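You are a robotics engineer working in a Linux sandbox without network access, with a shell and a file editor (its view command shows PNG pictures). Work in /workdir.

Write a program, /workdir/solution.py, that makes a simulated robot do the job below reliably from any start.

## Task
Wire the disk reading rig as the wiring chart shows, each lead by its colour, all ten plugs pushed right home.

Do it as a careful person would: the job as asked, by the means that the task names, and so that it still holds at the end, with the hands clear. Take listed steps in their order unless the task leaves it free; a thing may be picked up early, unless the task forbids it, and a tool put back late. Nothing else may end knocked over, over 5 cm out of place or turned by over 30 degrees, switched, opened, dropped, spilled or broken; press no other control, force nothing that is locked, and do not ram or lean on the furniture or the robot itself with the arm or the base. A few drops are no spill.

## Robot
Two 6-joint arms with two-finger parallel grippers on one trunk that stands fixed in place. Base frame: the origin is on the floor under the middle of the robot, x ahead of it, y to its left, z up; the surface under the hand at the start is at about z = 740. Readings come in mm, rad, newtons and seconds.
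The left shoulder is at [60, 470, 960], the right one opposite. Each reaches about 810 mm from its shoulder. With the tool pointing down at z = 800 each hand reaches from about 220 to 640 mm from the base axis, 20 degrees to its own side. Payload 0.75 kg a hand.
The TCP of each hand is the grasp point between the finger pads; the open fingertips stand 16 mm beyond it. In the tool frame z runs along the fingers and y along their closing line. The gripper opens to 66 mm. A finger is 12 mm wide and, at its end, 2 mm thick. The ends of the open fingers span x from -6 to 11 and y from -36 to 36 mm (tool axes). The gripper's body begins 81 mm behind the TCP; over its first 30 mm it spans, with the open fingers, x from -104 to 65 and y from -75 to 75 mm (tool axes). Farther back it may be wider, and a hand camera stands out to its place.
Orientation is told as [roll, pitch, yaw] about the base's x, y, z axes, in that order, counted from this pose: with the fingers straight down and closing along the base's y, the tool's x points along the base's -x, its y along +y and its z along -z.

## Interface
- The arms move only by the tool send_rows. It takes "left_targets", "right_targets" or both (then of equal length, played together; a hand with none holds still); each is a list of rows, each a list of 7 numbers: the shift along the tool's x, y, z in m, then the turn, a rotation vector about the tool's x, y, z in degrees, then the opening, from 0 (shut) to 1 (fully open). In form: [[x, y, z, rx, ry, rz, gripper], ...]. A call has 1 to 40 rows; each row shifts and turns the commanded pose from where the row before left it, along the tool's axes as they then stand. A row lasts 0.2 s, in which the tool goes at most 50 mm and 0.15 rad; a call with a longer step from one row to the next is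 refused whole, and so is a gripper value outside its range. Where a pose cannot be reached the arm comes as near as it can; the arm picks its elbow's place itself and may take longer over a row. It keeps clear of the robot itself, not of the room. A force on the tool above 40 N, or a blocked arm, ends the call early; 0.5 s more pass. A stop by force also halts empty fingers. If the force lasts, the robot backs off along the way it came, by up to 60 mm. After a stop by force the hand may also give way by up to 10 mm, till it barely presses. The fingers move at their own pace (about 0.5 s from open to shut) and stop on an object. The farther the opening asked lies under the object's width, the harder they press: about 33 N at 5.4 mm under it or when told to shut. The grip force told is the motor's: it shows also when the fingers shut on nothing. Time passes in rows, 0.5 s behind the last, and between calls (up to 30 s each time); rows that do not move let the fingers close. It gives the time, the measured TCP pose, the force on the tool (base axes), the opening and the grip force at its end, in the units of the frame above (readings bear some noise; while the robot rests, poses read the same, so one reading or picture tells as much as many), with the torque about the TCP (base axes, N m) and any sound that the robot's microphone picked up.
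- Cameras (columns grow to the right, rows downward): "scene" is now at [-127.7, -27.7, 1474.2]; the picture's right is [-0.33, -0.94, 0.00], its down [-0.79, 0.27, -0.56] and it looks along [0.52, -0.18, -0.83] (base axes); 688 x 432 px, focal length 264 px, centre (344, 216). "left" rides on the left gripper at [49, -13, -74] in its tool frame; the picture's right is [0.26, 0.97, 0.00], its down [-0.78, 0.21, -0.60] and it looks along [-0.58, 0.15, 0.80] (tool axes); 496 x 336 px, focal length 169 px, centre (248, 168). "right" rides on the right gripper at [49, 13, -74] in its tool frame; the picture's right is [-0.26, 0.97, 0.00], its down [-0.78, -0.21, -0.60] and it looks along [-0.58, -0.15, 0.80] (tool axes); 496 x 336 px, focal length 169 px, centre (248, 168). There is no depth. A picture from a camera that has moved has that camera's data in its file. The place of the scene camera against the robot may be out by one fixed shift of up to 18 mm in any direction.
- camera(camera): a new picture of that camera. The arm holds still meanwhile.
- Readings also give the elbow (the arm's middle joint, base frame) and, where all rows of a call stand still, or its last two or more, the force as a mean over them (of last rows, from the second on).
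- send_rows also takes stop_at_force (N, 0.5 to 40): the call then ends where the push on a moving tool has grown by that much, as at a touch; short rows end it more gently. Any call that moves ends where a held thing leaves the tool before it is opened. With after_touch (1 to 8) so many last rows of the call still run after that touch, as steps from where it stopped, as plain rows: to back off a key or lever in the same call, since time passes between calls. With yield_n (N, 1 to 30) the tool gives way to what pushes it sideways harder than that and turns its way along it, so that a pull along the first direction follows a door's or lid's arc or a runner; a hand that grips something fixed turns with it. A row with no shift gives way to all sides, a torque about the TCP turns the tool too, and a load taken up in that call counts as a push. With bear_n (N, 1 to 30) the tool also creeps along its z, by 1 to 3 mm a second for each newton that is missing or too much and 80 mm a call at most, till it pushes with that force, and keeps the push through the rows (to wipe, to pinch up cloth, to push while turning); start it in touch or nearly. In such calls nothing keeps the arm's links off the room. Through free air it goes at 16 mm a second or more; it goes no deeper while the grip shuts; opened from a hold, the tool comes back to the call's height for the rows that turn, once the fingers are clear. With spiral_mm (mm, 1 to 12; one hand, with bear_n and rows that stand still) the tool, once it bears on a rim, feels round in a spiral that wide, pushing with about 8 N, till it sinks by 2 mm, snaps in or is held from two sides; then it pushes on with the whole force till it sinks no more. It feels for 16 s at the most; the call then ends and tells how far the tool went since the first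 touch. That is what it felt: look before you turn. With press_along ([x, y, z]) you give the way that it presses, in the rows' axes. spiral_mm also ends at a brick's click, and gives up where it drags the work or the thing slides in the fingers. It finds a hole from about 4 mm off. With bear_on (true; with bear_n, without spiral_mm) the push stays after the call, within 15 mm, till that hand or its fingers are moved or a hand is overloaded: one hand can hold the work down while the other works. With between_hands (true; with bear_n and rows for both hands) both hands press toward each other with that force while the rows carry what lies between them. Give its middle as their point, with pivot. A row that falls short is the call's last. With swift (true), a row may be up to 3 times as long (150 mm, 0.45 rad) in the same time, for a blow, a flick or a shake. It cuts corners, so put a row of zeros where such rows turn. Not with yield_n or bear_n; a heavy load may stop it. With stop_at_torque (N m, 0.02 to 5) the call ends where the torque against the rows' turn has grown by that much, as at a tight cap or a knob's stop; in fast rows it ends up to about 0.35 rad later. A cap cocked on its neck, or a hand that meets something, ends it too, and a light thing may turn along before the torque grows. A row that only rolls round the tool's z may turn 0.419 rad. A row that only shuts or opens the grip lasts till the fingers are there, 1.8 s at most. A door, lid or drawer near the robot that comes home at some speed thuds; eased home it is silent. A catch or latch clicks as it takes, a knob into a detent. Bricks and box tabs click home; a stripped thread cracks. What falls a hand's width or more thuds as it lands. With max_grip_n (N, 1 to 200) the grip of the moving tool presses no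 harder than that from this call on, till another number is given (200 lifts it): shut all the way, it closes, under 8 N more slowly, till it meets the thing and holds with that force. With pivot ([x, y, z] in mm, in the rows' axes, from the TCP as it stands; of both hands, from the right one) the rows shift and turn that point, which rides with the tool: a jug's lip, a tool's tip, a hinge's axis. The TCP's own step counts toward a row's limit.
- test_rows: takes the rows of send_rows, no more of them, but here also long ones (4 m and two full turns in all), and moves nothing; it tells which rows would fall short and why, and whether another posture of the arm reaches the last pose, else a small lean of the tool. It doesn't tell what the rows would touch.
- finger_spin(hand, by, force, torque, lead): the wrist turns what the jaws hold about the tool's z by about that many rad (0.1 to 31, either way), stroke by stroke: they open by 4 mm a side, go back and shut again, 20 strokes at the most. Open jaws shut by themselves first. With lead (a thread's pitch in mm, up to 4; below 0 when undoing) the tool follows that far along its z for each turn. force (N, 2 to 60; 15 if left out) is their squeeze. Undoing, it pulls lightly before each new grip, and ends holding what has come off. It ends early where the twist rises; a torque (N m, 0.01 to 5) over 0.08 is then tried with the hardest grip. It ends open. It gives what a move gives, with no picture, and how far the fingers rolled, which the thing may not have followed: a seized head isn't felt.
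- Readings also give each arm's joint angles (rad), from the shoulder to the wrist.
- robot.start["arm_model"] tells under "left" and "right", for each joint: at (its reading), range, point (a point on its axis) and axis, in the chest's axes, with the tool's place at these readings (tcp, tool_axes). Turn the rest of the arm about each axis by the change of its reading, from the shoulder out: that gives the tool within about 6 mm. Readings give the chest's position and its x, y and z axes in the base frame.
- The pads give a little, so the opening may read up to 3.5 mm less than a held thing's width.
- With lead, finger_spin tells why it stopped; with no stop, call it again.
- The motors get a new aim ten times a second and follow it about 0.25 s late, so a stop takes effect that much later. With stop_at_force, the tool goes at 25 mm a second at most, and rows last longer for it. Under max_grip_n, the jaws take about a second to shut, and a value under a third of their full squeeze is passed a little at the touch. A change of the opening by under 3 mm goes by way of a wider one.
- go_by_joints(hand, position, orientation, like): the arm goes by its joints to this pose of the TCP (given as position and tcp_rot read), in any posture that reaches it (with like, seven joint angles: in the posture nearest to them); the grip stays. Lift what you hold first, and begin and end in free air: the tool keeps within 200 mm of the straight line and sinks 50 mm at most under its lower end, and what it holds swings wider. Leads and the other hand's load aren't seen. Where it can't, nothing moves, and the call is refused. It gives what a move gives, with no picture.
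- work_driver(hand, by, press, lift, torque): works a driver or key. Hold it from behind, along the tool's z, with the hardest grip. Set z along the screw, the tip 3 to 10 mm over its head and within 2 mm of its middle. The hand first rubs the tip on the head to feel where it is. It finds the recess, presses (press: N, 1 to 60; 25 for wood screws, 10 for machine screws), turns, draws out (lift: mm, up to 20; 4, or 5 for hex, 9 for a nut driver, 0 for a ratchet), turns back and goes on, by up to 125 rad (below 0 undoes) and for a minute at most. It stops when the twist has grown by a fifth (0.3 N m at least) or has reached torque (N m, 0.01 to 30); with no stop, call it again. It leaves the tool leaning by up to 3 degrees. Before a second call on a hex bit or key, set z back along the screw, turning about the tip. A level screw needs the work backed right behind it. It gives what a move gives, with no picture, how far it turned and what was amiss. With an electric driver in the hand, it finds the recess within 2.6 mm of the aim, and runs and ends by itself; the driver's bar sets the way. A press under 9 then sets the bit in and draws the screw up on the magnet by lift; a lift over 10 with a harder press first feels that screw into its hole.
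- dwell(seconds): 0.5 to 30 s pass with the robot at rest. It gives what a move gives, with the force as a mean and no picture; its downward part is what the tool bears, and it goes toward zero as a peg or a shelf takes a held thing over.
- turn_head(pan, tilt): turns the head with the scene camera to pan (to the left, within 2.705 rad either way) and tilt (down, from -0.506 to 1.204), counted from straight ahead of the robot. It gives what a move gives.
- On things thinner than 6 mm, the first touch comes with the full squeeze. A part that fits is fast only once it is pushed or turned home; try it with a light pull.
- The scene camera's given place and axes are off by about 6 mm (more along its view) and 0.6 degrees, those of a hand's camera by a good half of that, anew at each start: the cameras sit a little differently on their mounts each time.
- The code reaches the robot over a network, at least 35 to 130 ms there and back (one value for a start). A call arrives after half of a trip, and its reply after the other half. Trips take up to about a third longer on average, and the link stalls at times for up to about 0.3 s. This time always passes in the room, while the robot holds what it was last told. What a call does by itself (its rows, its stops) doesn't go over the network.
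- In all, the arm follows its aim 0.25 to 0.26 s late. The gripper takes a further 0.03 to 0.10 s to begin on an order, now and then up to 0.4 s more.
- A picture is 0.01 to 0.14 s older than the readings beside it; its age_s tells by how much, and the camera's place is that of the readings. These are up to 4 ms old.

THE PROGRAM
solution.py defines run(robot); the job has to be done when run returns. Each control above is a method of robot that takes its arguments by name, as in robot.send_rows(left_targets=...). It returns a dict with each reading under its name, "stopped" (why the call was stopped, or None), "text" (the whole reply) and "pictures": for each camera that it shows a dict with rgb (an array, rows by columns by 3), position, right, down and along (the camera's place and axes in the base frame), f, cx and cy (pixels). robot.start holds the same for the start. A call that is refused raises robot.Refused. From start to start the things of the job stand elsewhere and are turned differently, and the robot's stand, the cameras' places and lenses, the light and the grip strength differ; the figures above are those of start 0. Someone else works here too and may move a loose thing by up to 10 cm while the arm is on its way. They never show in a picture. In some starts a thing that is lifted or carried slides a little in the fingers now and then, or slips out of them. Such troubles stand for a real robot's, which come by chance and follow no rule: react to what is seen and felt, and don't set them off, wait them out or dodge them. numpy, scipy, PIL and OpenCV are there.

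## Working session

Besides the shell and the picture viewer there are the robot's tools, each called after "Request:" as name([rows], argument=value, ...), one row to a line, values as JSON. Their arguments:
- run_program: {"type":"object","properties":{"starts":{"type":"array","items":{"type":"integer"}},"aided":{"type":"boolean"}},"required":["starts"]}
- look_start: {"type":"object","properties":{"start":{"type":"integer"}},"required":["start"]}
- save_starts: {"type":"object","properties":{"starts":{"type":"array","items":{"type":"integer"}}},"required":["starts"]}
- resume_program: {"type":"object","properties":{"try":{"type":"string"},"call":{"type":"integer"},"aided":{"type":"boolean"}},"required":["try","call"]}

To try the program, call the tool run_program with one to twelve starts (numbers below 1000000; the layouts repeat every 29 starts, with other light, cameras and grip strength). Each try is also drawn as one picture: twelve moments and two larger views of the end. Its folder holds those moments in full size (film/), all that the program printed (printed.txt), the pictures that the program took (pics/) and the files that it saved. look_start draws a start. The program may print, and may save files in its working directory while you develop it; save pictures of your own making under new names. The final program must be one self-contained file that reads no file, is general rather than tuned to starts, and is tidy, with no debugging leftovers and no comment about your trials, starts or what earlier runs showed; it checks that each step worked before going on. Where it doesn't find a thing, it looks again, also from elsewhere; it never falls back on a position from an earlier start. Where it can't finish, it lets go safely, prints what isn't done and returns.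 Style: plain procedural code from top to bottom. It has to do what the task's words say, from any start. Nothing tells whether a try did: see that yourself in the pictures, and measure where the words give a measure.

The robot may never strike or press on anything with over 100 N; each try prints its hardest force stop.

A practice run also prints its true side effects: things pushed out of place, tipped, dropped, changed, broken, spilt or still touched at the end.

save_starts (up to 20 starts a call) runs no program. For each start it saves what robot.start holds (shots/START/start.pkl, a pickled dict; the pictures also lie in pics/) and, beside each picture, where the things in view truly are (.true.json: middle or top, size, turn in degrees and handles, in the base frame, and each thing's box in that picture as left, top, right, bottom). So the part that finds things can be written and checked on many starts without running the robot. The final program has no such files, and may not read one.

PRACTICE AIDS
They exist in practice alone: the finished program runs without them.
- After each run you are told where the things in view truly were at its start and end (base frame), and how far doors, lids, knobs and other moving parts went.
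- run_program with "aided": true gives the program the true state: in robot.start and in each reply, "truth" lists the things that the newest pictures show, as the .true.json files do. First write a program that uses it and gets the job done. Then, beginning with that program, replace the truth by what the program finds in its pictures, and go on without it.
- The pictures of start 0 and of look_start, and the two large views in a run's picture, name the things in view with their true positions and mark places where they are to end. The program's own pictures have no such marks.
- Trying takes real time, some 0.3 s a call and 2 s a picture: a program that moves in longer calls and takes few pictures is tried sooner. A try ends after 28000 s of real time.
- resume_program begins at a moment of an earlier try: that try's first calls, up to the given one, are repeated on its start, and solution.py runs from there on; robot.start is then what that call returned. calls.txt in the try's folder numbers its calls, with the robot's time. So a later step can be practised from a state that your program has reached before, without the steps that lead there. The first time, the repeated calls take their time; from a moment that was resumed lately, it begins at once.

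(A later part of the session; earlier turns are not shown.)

Request:
run_program(starts=[20,21,22,23,24,25,26,27,28])

```text
start 20: the program ran to its end; ended at 441 s after 298 calls; force stops 0; side effects: none; picture: runs/026_start20/film.png
truly, at the start (base frame, mm): yellow network lead middle [275.0, 193.0, 743.0]; yellow network plug middle [381.0, 207.0, 746.0], turned -96.0 degrees; yellow network plug middle [375.0, 155.0, 746.0], turned -96.0 degrees; blue data lead middle [343.0, 60.0, 743.0]; blue data plug middle [436.0, 111.0, 745.0], turned -73.0 degrees; blue data plug middle [446.0, 65.0, 745.0], turned -75.0 degrees; grey video lead middle [346.0, -31.0, 744.0]; grey video plug middle [451.0, -27.0, 746.0], turned -102.0 degrees; grey video plug middle [441.0, -78.0, 746.0], turned -104.0 degrees; black power lead middle [277.0, -119.0, 743.0]; black power plug middle [381.0, -135.0, 746.0], turned -113.0 degrees; black power plug middle [360.0, -183.0, 746.0], turned -113.0 degrees; red power lead middle [243.0, -337.0, 742.0]; red power plug middle [335.0, -285.0, 746.0], turned -75.0 degrees; red power plug middle [348.0, -335.0, 746.0], turned -75.0 degrees
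truly, at the end (base frame, mm): yellow network lead middle [395.0, 119.0, 765.0]; yellow network plug middle [488.0, 218.0, 780.0], turned -90.0 degrees; yellow network plug middle [489.0, 20.0, 780.0], turned -90.0 degrees; blue data lead middle [387.0, 38.0, 760.0]; blue data plug middle [485.0, 94.0, 780.0], turned -90.0 degrees; blue data plug middle [485.0, -18.0, 779.0], turned -90.0 degrees; grey video lead middle [386.0, -160.0, 762.0]; grey video plug middle [486.0, -101.0, 780.0], turned -90.0 degrees; grey video plug middle [485.0, -218.0, 779.0], turned -90.0 degrees; black power lead middle [393.0, -238.0, 763.0]; black power plug middle [487.0, -147.0, 780.0], turned -90.0 degrees; black power plug middle [487.0, -328.0, 780.0], turned -90.0 degrees; red power lead middle [387.0, -315.0, 760.0]; red power plug middle [487.0, -268.0, 780.0], turned -90.0 degrees; red power plug middle [487.0, -362.0, 780.0], turned -90.0 degrees
All ten plugs are home.

start 21: the program ran to its end; ended at 452 s after 311 calls; force stops 0; side effects: none; picture: runs/026_start21/film.png
truly, at the start (base frame, mm): yellow network lead middle [365.0, 223.0, 743.0]; yellow network plug middle [471.0, 204.0, 746.0], turned -114.0 degrees; yellow network plug middle [449.0, 156.0, 746.0], turned -114.0 degrees; blue data lead middle [359.0, 62.0, 743.0]; blue data plug middle [461.0, 86.0, 745.0], turned -91.0 degrees; blue data plug middle [460.0, 34.0, 745.0], turned -91.0 degrees; grey video lead middle [350.0, -68.0, 743.0]; grey video plug middle [449.0, -35.0, 746.0], turned -86.0 degrees; grey video plug middle [453.0, -87.0, 746.0], turned -86.0 degrees; black power lead middle [394.0, -225.0, 743.0]; black power plug middle [475.0, -185.0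, 746.0], turned -57.0 degrees; black power plug middle [503.0, -229.0, 746.0], turned -57.0 degrees; red power lead middle [334.0, -288.0, 743.0]; red power plug middle [439.0, -303.0, 746.0], turned -113.0 degrees; red power plug middle [419.0, -351.0, 746.0], turned -113.0 degrees
truly, at the end (base frame, mm): yellow network lead middle [445.0, 119.0, 765.0]; yellow network plug middle [539.0, 218.0, 780.0], turned -90.0 degrees; yellow network plug middle [539.0, 20.0, 780.0], turned -90.0 degrees; blue data lead middle [437.0, 38.0, 760.0]; blue data plug middle [535.0, 94.0, 780.0], turned -90.0 degrees; blue data plug middle [535.0, -18.0, 780.0], turned -90.0 degrees; grey video lead middle [437.0, -159.0, 762.0]; grey video plug middle [535.0, -101.0, 780.0], turned -90.0 degrees; grey video plug middle [535.0, -218.0, 780.0], turned -90.0 degrees; black power lead middle [446.0, -225.0, 763.0]; black power plug middle [537.0, -147.0, 780.0], turned -90.0 degrees; black power plug middle [537.0, -328.0, 780.0], turned -90.0 degrees; red power lead middle [437.0, -315.0, 761.0]; red power plug middle [537.0, -268.0, 780.0], turned -90.0 degrees; red power plug middle [537.0, -362.0, 780.0], turned -90.0 degrees
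All ten plugs are home.

start 22: the program ran to its end; ended at 487 s after 327 calls; force stops 0; side effects: none; picture: runs/026_start22/film.png
truly, at the start (base frame, mm): yellow network lead middle [263.0, 372.0, 743.0]; yellow network plug middle [365.0, 338.0, 746.0], turned -122.0 degrees; yellow network plug middle [339.0, 299.0, 746.0], turned -119.0 degrees; blue data lead middle [342.0, 239.0, 743.0]; blue data plug middle [444.0, 266.0, 745.0], turned -90.0 degrees; blue data plug middle [445.0, 214.0, 745.0], turned -90.0 degrees; grey video lead middle [336.0, 67.0, 743.0]; grey video plug middle [439.0, 89.0, 746.0], turned -92.0 degrees; grey video plug middle [437.0, 37.0, 746.0], turned -92.0 degrees; black power lead middle [275.0, -34.0, 744.0]; black power plug middle [367.0, -3.0, 746.0], turned -86.0 degrees; black power plug middle [387.0, -55.0, 746.0], turned -93.0 degrees; red power lead middle [334.0, -110.0, 743.0]; red power plug middle [438.0, -119.0, 746.0], turned -109.0 degrees; red power plug middle [423.0, -168.0, 746.0], turned -108.0 degrees
truly, at the end (base frame, mm): yellow network lead middle [396.0, 269.0, 764.0]; yellow network plug middle [489.0, 368.0, 780.0], turned -90.0 degrees; yellow network plug middle [489.0, 170.0, 780.0], turned -90.0 degrees; blue data lead middle [387.0, 187.0, 760.0]; blue data plug middle [485.0, 244.0, 779.0], turned -90.0 degrees; blue data plug middle [486.0, 132.0, 780.0], turned -90.0 degrees; grey video lead middle [386.0, -9.0, 763.0]; grey video plug middle [485.0, 49.0, 780.0], turned -90.0 degrees; grey video plug middle [485.0, -68.0, 779.0], turned -90.0 degrees; black power lead middle [393.0, -87.0, 764.0]; black power plug middle [487.0, 3.0, 780.0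], turned -90.0 degrees; black power plug middle [487.0, -178.0, 780.0], turned -91.0 degrees; red power lead middle [387.0, -165.0, 760.0]; red power plug middle [487.0, -118.0, 780.0], turned -90.0 degrees; red power plug middle [487.0, -212.0, 780.0], turned -90.0 degrees; pink t-shirt middle [377.0, -606.0, 768.0], its own corners (two of the hem, then the upper outer ends) [[314.0, -588.0, 742.0], [343.0, -675.0, 742.0], [373.0, -702.0, 741.0], [333.0, -524.0, 741.0]], the middle of its top edge [477.0, -627.0, 742.0], 20% lying open
All ten plugs are home.

start 23: the program ran to its end; ended at 493 s after 341 calls; force stops 0; side effects: none; picture: runs/026_start23/film.png
truly, at the start (base frame, mm): yellow network lead middle [323.0, 289.0, 743.0]; yellow network plug middle [428.0, 269.0, 746.0], turned -115.0 degrees; yellow network plug middle [406.0, 221.0, 746.0], turned -115.0 degrees; blue data lead middle [355.0, 131.0, 743.0]; blue data plug middle [458.0, 155.0, 745.0], turned -91.0 degrees; blue data plug middle [457.0, 103.0, 745.0], turned -91.0 degrees; grey video lead middle [350.0, -69.0, 748.0]; grey video plug middle [422.0, 10.0, 746.0], turned -57.0 degrees; grey video plug middle [450.0, -34.0, 746.0], turned -57.0 degrees; black power lead middle [296.0, -67.0, 743.0]; black power plug middle [400.0, -86.0, 746.0], turned -115.0 degrees; black power plug middle [378.0, -133.0, 746.0], turned -115.0 degrees; red power lead middle [347.0, -194.0, 743.0]; red power plug middle [438.0, -131.0, 746.0], turned -84.0 degrees; red power plug middle [443.0, -183.0, 746.0], turned -84.0 degrees
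truly, at the end (base frame, mm): yellow network lead middle [395.0, 169.0, 764.0]; yellow network plug middle [488.0, 268.0, 780.0], turned -90.0 degrees; yellow network plug middle [488.0, 70.0, 780.0], turned -90.0 degrees; blue data lead middle [387.0, 88.0, 761.0]; blue data plug middle [485.0, 144.0, 780.0], turned -90.0 degrees; blue data plug middle [485.0, 32.0, 780.0], turned -91.0 degrees; grey video lead middle [386.0, -111.0, 766.0]; grey video plug middle [485.0, -51.0, 780.0], turned -90.0 degrees; grey video plug middle [486.0, -168.0, 780.0], turned -90.0 degrees; black power lead middle [393.0, -187.0, 763.0]; black power plug middle [486.0, -97.0, 779.0], turned -91.0 degrees; black power plug middle [487.0, -278.0, 780.0], turned -90.0 degrees; red power lead middle [391.0, -286.0, 761.0]; red power plug middle [487.0, -218.0, 780.0], turned -90.0 degrees; red power plug middle [487.0, -312.0, 780.0], turned -90.0 degrees
All ten plugs are home.

start 24: the program ran to its end; ended at 435 s after 295 calls; force stops 0; side effects: none; picture: runs/026_start24/film.png
truly, at the start (base frame, mm): yellow network lead middle [263.0, 183.0, 743.0]; yellow network plug middle [370.0, 177.0, 746.0], turned -107.0 degrees; yellow network plug middle [354.0, 127.0, 746.0], turned -107.0 degrees; blue data lead middle [339.0, 58.0, 743.0]; blue data plug middle [442.0, 82.0, 745.0], turned -91.0 degrees; blue data plug middle [441.0, 30.0, 745.0], turned -91.0 degrees; grey video lead middle [321.0, -51.0, 743.0]; grey video plug middle [425.0, -65.0, 746.0], turned -112.0 degrees; grey video plug middle [406.0, -113.0, 746.0], turned -112.0 degrees; black power lead middle [292.0, -207.0, 743.0]; black power plug middle [390.0, -166.0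, 746.0], turned -82.0 degrees; black power plug middle [397.0, -218.0, 746.0], turned -82.0 degrees; red power lead middle [299.0, -332.0, 743.0]; red power plug middle [403.0, -314.0, 746.0], turned -95.0 degrees; red power plug middle [399.0, -366.0, 746.0], turned -95.0 degrees; wiring chart middle [743.0, -22.0, 906.0], turned -91.0 degrees
truly, at the end (base frame, mm): yellow network lead middle [395.0, 119.0, 765.0]; yellow network plug middle [489.0, 218.0, 780.0], turned -90.0 degrees; yellow network plug middle [489.0, 20.0, 780.0], turned -90.0 degrees; blue data lead middle [387.0, 38.0, 760.0]; blue data plug middle [486.0, 94.0, 780.0], turned -90.0 degrees; blue data plug middle [485.0, -18.0, 780.0], turned -90.0 degrees; grey video lead middle [386.0, -160.0, 763.0]; grey video plug middle [486.0, -101.0, 780.0], turned -90.0 degrees; grey video plug middle [486.0, -218.0, 780.0], turned -90.0 degrees; black power lead middle [393.0, -237.0, 765.0]; black power plug middle [487.0, -147.0, 780.0], turned -90.0 degrees; black power plug middle [486.0, -328.0, 781.0], turned -91.0 degrees; red power lead middle [387.0, -315.0, 761.0]; red power plug middle [487.0, -268.0, 780.0], turned -90.0 degrees; red power plug middle [487.0, -362.0, 780.0], turned -90.0 degrees
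All ten plugs are home.

start 25: the program ran to its end; ended at 615 s after 415 calls; force stops 0; side effects: none; picture: runs/026_start25/film.png
truly, at the start (base frame, mm): yellow network lead middle [305.0, 197.0, 745.0]; yellow network plug middle [396.0, 253.0, 746.0], turned -73.0 degrees; yellow network plug middle [412.0, 204.0, 747.0], turned -72.0 degrees; blue data lead middle [298.0, 163.0, 743.0]; blue data plug middle [403.0, 131.0, 745.0], turned -119.0 degrees; blue data plug middle [368.0, 90.0, 745.0], turned -122.0 degrees; grey video lead middle [317.0, -41.0, 744.0]; grey video plug middle [418.0, -11.0, 746.0], turned -87.0 degrees; grey video plug middle [420.0, -63.0, 746.0], turned -89.0 degrees; black power lead middle [335.0, -132.0, 743.0]; black power plug middle [440.0, -162.0, 746.0], turned -118.0 degrees; black power plug middle [409.0, -202.0, 746.0], turned -121.0 degrees; red power lead middle [299.0, -262.0, 743.0]; red power plug middle [405.0, -259.0, 746.0], turned -102.0 degrees; red power plug middle [393.0, -310.0, 746.0], turned -102.0 degrees
truly, at the end (base frame, mm): yellow network lead middle [395.0, 168.0, 765.0]; yellow network plug middle [488.0, 268.0, 780.0], turned -90.0 degrees; yellow network plug middle [488.0, 70.0, 780.0], turned -90.0 degrees; blue data lead middle [387.0, 88.0, 761.0]; blue data plug middle [485.0, 144.0, 780.0], turned -90.0 degrees; blue data plug middle [485.0, 32.0, 780.0], turned -90.0 degrees; grey video lead middle [387.0, -109.0, 761.0]; grey video plug middle [485.0, -51.0, 780.0], turned -90.0 degrees; grey video plug middle [486.0, -168.0, 780.0], turned -90.0 degrees; black power lead middle [394.0, -187.0, 761.0]; black power plug middle [487.0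, -97.0, 780.0], turned -90.0 degrees; black power plug middle [487.0, -278.0, 780.0], turned -90.0 degrees; red power lead middle [414.0, -286.0, 812.0]; red power plug middle [487.0, -218.0, 780.0], turned -90.0 degrees; red power plug middle [487.0, -312.0, 780.0], turned -90.0 degrees
All ten plugs are home.

start 26: the program ran to its end; ended at 488 s after 349 calls; force stops 0; side effects: none; picture: runs/026_start26/film.png
truly, at the start (base frame, mm): yellow network lead middle [394.0, 329.0, 743.0]; yellow network plug middle [501.0, 322.0, 746.0], turned -108.0 degrees; yellow network plug middle [486.0, 273.0, 746.0], turned -108.0 degrees; blue data lead middle [368.0, 167.0, 743.0]; blue data plug middle [473.0, 170.0, 745.0], turned -103.0 degrees; blue data plug middle [461.0, 119.0, 745.0], turned -103.0 degrees; grey video lead middle [375.0, 54.0, 743.0]; grey video plug middle [480.0, 54.0, 746.0], turned -105.0 degrees; grey video plug middle [467.0, 3.0, 746.0], turned -105.0 degrees; black power lead middle [394.0, -72.0, 743.0]; black power plug middle [499.0, -73.0, 746.0], turned -105.0 degrees; black power plug middle [486.0, -124.0, 746.0], turned -105.0 degrees; red power lead middle [405.0, -270.0, 743.0]; red power plug middle [505.0, -235.0, 746.0], turned -85.0 degrees; red power plug middle [509.0, -287.0, 746.0], turned -85.0 degrees
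truly, at the end (base frame, mm): yellow network lead middle [445.0, 218.0, 765.0]; yellow network plug middle [539.0, 318.0, 780.0], turned -90.0 degrees; yellow network plug middle [538.0, 120.0, 780.0], turned -90.0 degrees; blue data lead middle [437.0, 138.0, 761.0]; blue data plug middle [535.0, 194.0, 780.0], turned -90.0 degrees; blue data plug middle [535.0, 82.0, 780.0], turned -90.0 degrees; grey video lead middle [436.0, -60.0, 762.0]; grey video plug middle [535.0, -1.0, 780.0], turned -90.0 degrees; grey video plug middle [536.0, -118.0, 780.0], turned -90.0 degrees; black power lead middle [443.0, -138.0, 763.0]; black power plug middle [537.0, -47.0, 780.0], turned -90.0 degrees; black power plug middle [537.0, -228.0, 780.0], turned -90.0 degrees; red power lead middle [437.0, -215.0, 761.0]; red power plug middle [537.0, -168.0, 780.0], turned -90.0 degrees; red power plug middle [537.0, -262.0, 780.0], turned -90.0 degrees; pink t-shirt middle [427.0, -656.0, 768.0], its own corners (two of the hem, then the upper outer ends) [[364.0, -638.0, 742.0], [393.0, -725.0, 742.0], [423.0, -752.0, 741.0], [383.0, -574.0, 741.0]], the middle of its top edge [527.0, -677.0, 742.0], 20% lying open
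All ten plugs are home.

start 27: the program ran to its end; ended at 483 s after 339 calls; force stops 1, the hardest at 40 N; side effects: none; picture: runs/026_start27/film.png
truly, at the start (base frame, mm): yellow network lead middle [317.0, 173.0, 743.0]; yellow network plug middle [419.0, 205.0, 746.0], turned -87.0 degrees; yellow network plug middle [422.0, 153.0, 746.0], turned -87.0 degrees; blue data lead middle [304.0, -26.0, 743.0]; blue data plug middle [372.0, 55.0, 745.0], turned -54.0 degrees; blue data plug middle [402.0, 13.0, 745.0], turned -54.0 degrees; grey video lead middle [320.0, -136.0, 744.0]; grey video plug middle [402.0, -70.0, 746.0], turned -67.0 degrees; grey video plug middle [423.0, -118.0, 746.0], turned -66.0 degrees; black power lead middle [328.0, -188.0, 744.0]; black power plug middle [433.0, -199.0, 746.0], turned -111.0 degrees; black power plug middle [414.0, -248.0, 746.0], turned -110.0 degrees; red power lead middle [351.0, -314.0, 743.0]; red power plug middle [457.0, -310.0, 746.0], turned -102.0 degrees; red power plug middle [446.0, -361.0, 746.0], turned -102.0 degrees; wiring chart middle [775.0, -156.0, 906.0], turned -82.0 degrees
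truly, at the end (base frame, mm): yellow network lead middle [395.0, 119.0, 765.0]; yellow network plug middle [489.0, 218.0, 780.0], turned -90.0 degrees; yellow network plug middle [489.0, 20.0, 780.0], turned -90.0 degrees; blue data lead middle [387.0, 38.0, 761.0]; blue data plug middle [485.0, 94.0, 780.0], turned -90.0 degrees; blue data plug middle [486.0, -18.0, 780.0], turned -90.0 degrees; grey video lead middle [387.0, -160.0, 761.0]; grey video plug middle [485.0, -101.0, 780.0], turned -90.0 degrees; grey video plug middle [485.0, -218.0, 780.0], turned -90.0 degrees; black power lead middle [393.0, -238.0, 765.0]; black power plug middle [487.0, -147.0, 780.0], turned -90.0 degrees; black power plug middle [487.0, -328.0, 780.0], turned -90.0 degrees; red power lead middle [387.0, -315.0, 760.0]; red power plug middle [487.0, -268.0, 780.0], turned -90.0 degrees; red power plug middle [487.0, -362.0, 780.0], turned -90.0 degrees
All ten plugs are home.

start 28: the program ran to its end; ended at 549 s after 375 calls; force stops 0; side effects: none; picture: runs/026_start28/film.png
truly, at the start (base frame, mm): yellow network lead middle [259.0, 152.0, 743.0]; yellow network plug middle [341.0, 221.0, 746.0], turned -64.0 degrees; yellow network plug middle [364.0, 174.0, 746.0], turned -64.0 degrees; blue data lead middle [322.0, 173.0, 750.0]; blue data plug middle [424.0, 151.0, 745.0], turned -114.0 degrees; blue data plug middle [403.0, 104.0, 745.0], turned -114.0 degrees; grey video lead middle [303.0, -70.0, 744.0]; grey video plug middle [385.0, -5.0, 746.0], turned -66.0 degrees; grey video plug middle [407.0, -53.0, 746.0], turned -66.0 degrees; black power lead middle [307.0, -152.0, 744.0]; black power plug middle [399.0, -100.0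, 746.0], turned -76.0 degrees; black power plug middle [414.0, -152.0, 746.0], turned -75.0 degrees; red power lead middle [357.0, -312.0, 743.0]; red power plug middle [424.0, -230.0, 746.0], turned -54.0 degrees; red power plug middle [454.0, -272.0, 746.0], turned -54.0 degrees
truly, at the end (base frame, mm): yellow network lead middle [394.0, 169.0, 768.0]; yellow network plug middle [488.0, 268.0, 780.0], turned -90.0 degrees; yellow network plug middle [489.0, 70.0, 780.0], turned -90.0 degrees; blue data lead middle [387.0, 93.0, 766.0]; blue data plug middle [485.0, 144.0, 780.0], turned -90.0 degrees; blue data plug middle [485.0, 32.0, 780.0], turned -91.0 degrees; grey video lead middle [387.0, -109.0, 761.0]; grey video plug middle [485.0, -51.0, 780.0], turned -90.0 degrees; grey video plug middle [485.0, -168.0, 780.0], turned -90.0 degrees; black power lead middle [392.0, -187.0, 765.0]; black power plug middle [487.0, -97.0, 780.0], turned -90.0 degrees; black power plug middle [487.0, -278.0, 780.0], turned -91.0 degrees; red power lead middle [387.0, -265.0, 761.0]; red power plug middle [487.0, -218.0, 780.0], turned -90.0 degrees; red power plug middle [487.0, -312.0, 780.0], turned -90.0 degrees
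All ten plugs are home.
```

```bash
cd /workdir; ls runs/026_start25 runs/026_start25/film; ls runs/026_start25/pics | head -20; ls runs/026_start25/pics | grep scene | head; ls; ls shots | head -40
```

```text
runs/026_start25:
calls.txt
film
film.png
pics
printed.txt
solution.py

runs/026_start25/film:
00_0s.png
01_19s.png
02_61s.png
03_85s.png
04_113s.png
05_143s.png
06_205s.png
07_256s.png
08_321s.png
09_400s.png
10_549s.png
11_615s.png
000_left.json
000_left.png
000_right.json
000_right.png
000_scene.json
000_scene.png
003_left.json
003_left.png
006_left.json
006_left.png
010_right.json
010_right.png
012_right.json
012_right.png
015_scene.json
015_scene.png
017_right.json
017_right.png
020_right.json
020_right.png
000_scene.json
000_scene.png
015_scene.json
015_scene.png
T0.pkl
ba.py
ba13.pkl
cams13.pkl
dims.py
e.py
e1.py
grips.pkl
holds
jp.py
lay.pkl
lib
mk.sh
mount13.pkl
o1.txt
o2.txt
old
pics
runs
s1.py
s10.py
s11.py
s12.py
s13.py
s14.py
s15.py
s2.py
s3.py
s4.py
s5.py
s6.py
s7.py
s8.py
s9.py
seg.sh
shots
solution.py
src
start0
t.py
t2.py
t3.py
th.py
tp.py
tq.py
tr.sh
trace.txt
v
v13.pkl
x.py
0
1
10
11
12
13
14
15
16
17
18
19
2
3
4
5
6
7
8
9
```

View /workdir/runs/026_start25/film.png

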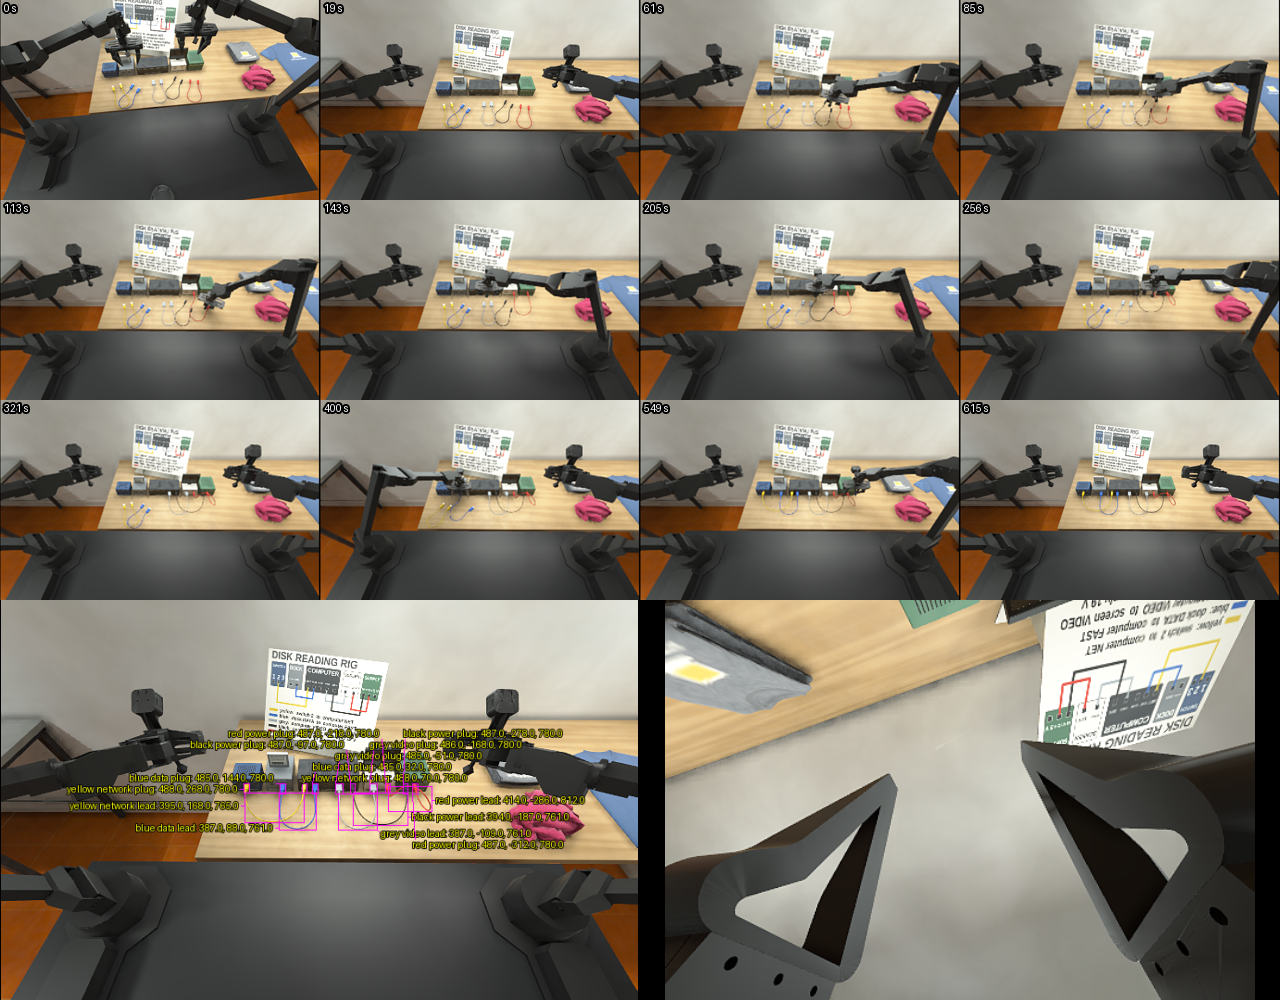

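```bash
cd /workdir && timeout 200 python - <<'E'
import cv2,numpy as np,glob
ims=[]
for s in range(20,29):
    f=sorted(glob.glob(f'runs/026_start{s}/film/*.png'))[-1]
    im=cv2.imread(f)
    print(s,f,im.shape)
    h,w=im.shape[:2]
    c=im[int(h*0.08):int(h*0.42),int(w*0.36):int(w*0.66)]
    ims.append(cv2.resize(c,(600,425),interpolation=cv2.INTER_CUBIC))
cv2.imwrite('v/charts.png',np.vstack([np.hstack(ims[i:i+3]) for i in (0,3,6)]))
E
```

```text
20 runs/026_start20/film/11_441s.png (400, 640, 3)
21 runs/026_start21/film/11_452s.png (400, 640, 3)
22 runs/026_start22/film/11_487s.png (400, 640, 3)
23 runs/026_start23/film/11_493s.png (400, 640, 3)
24 runs/026_start24/film/11_435s.png (400, 640, 3)
25 runs/026_start25/film/11_615s.png (400, 640, 3)
26 runs/026_start26/film/11_488s.png (400, 640, 3)
27 runs/026_start27/film/11_483s.png (400, 640, 3)
28 runs/026_start28/film/11_549s.png (400, 640, 3)
```

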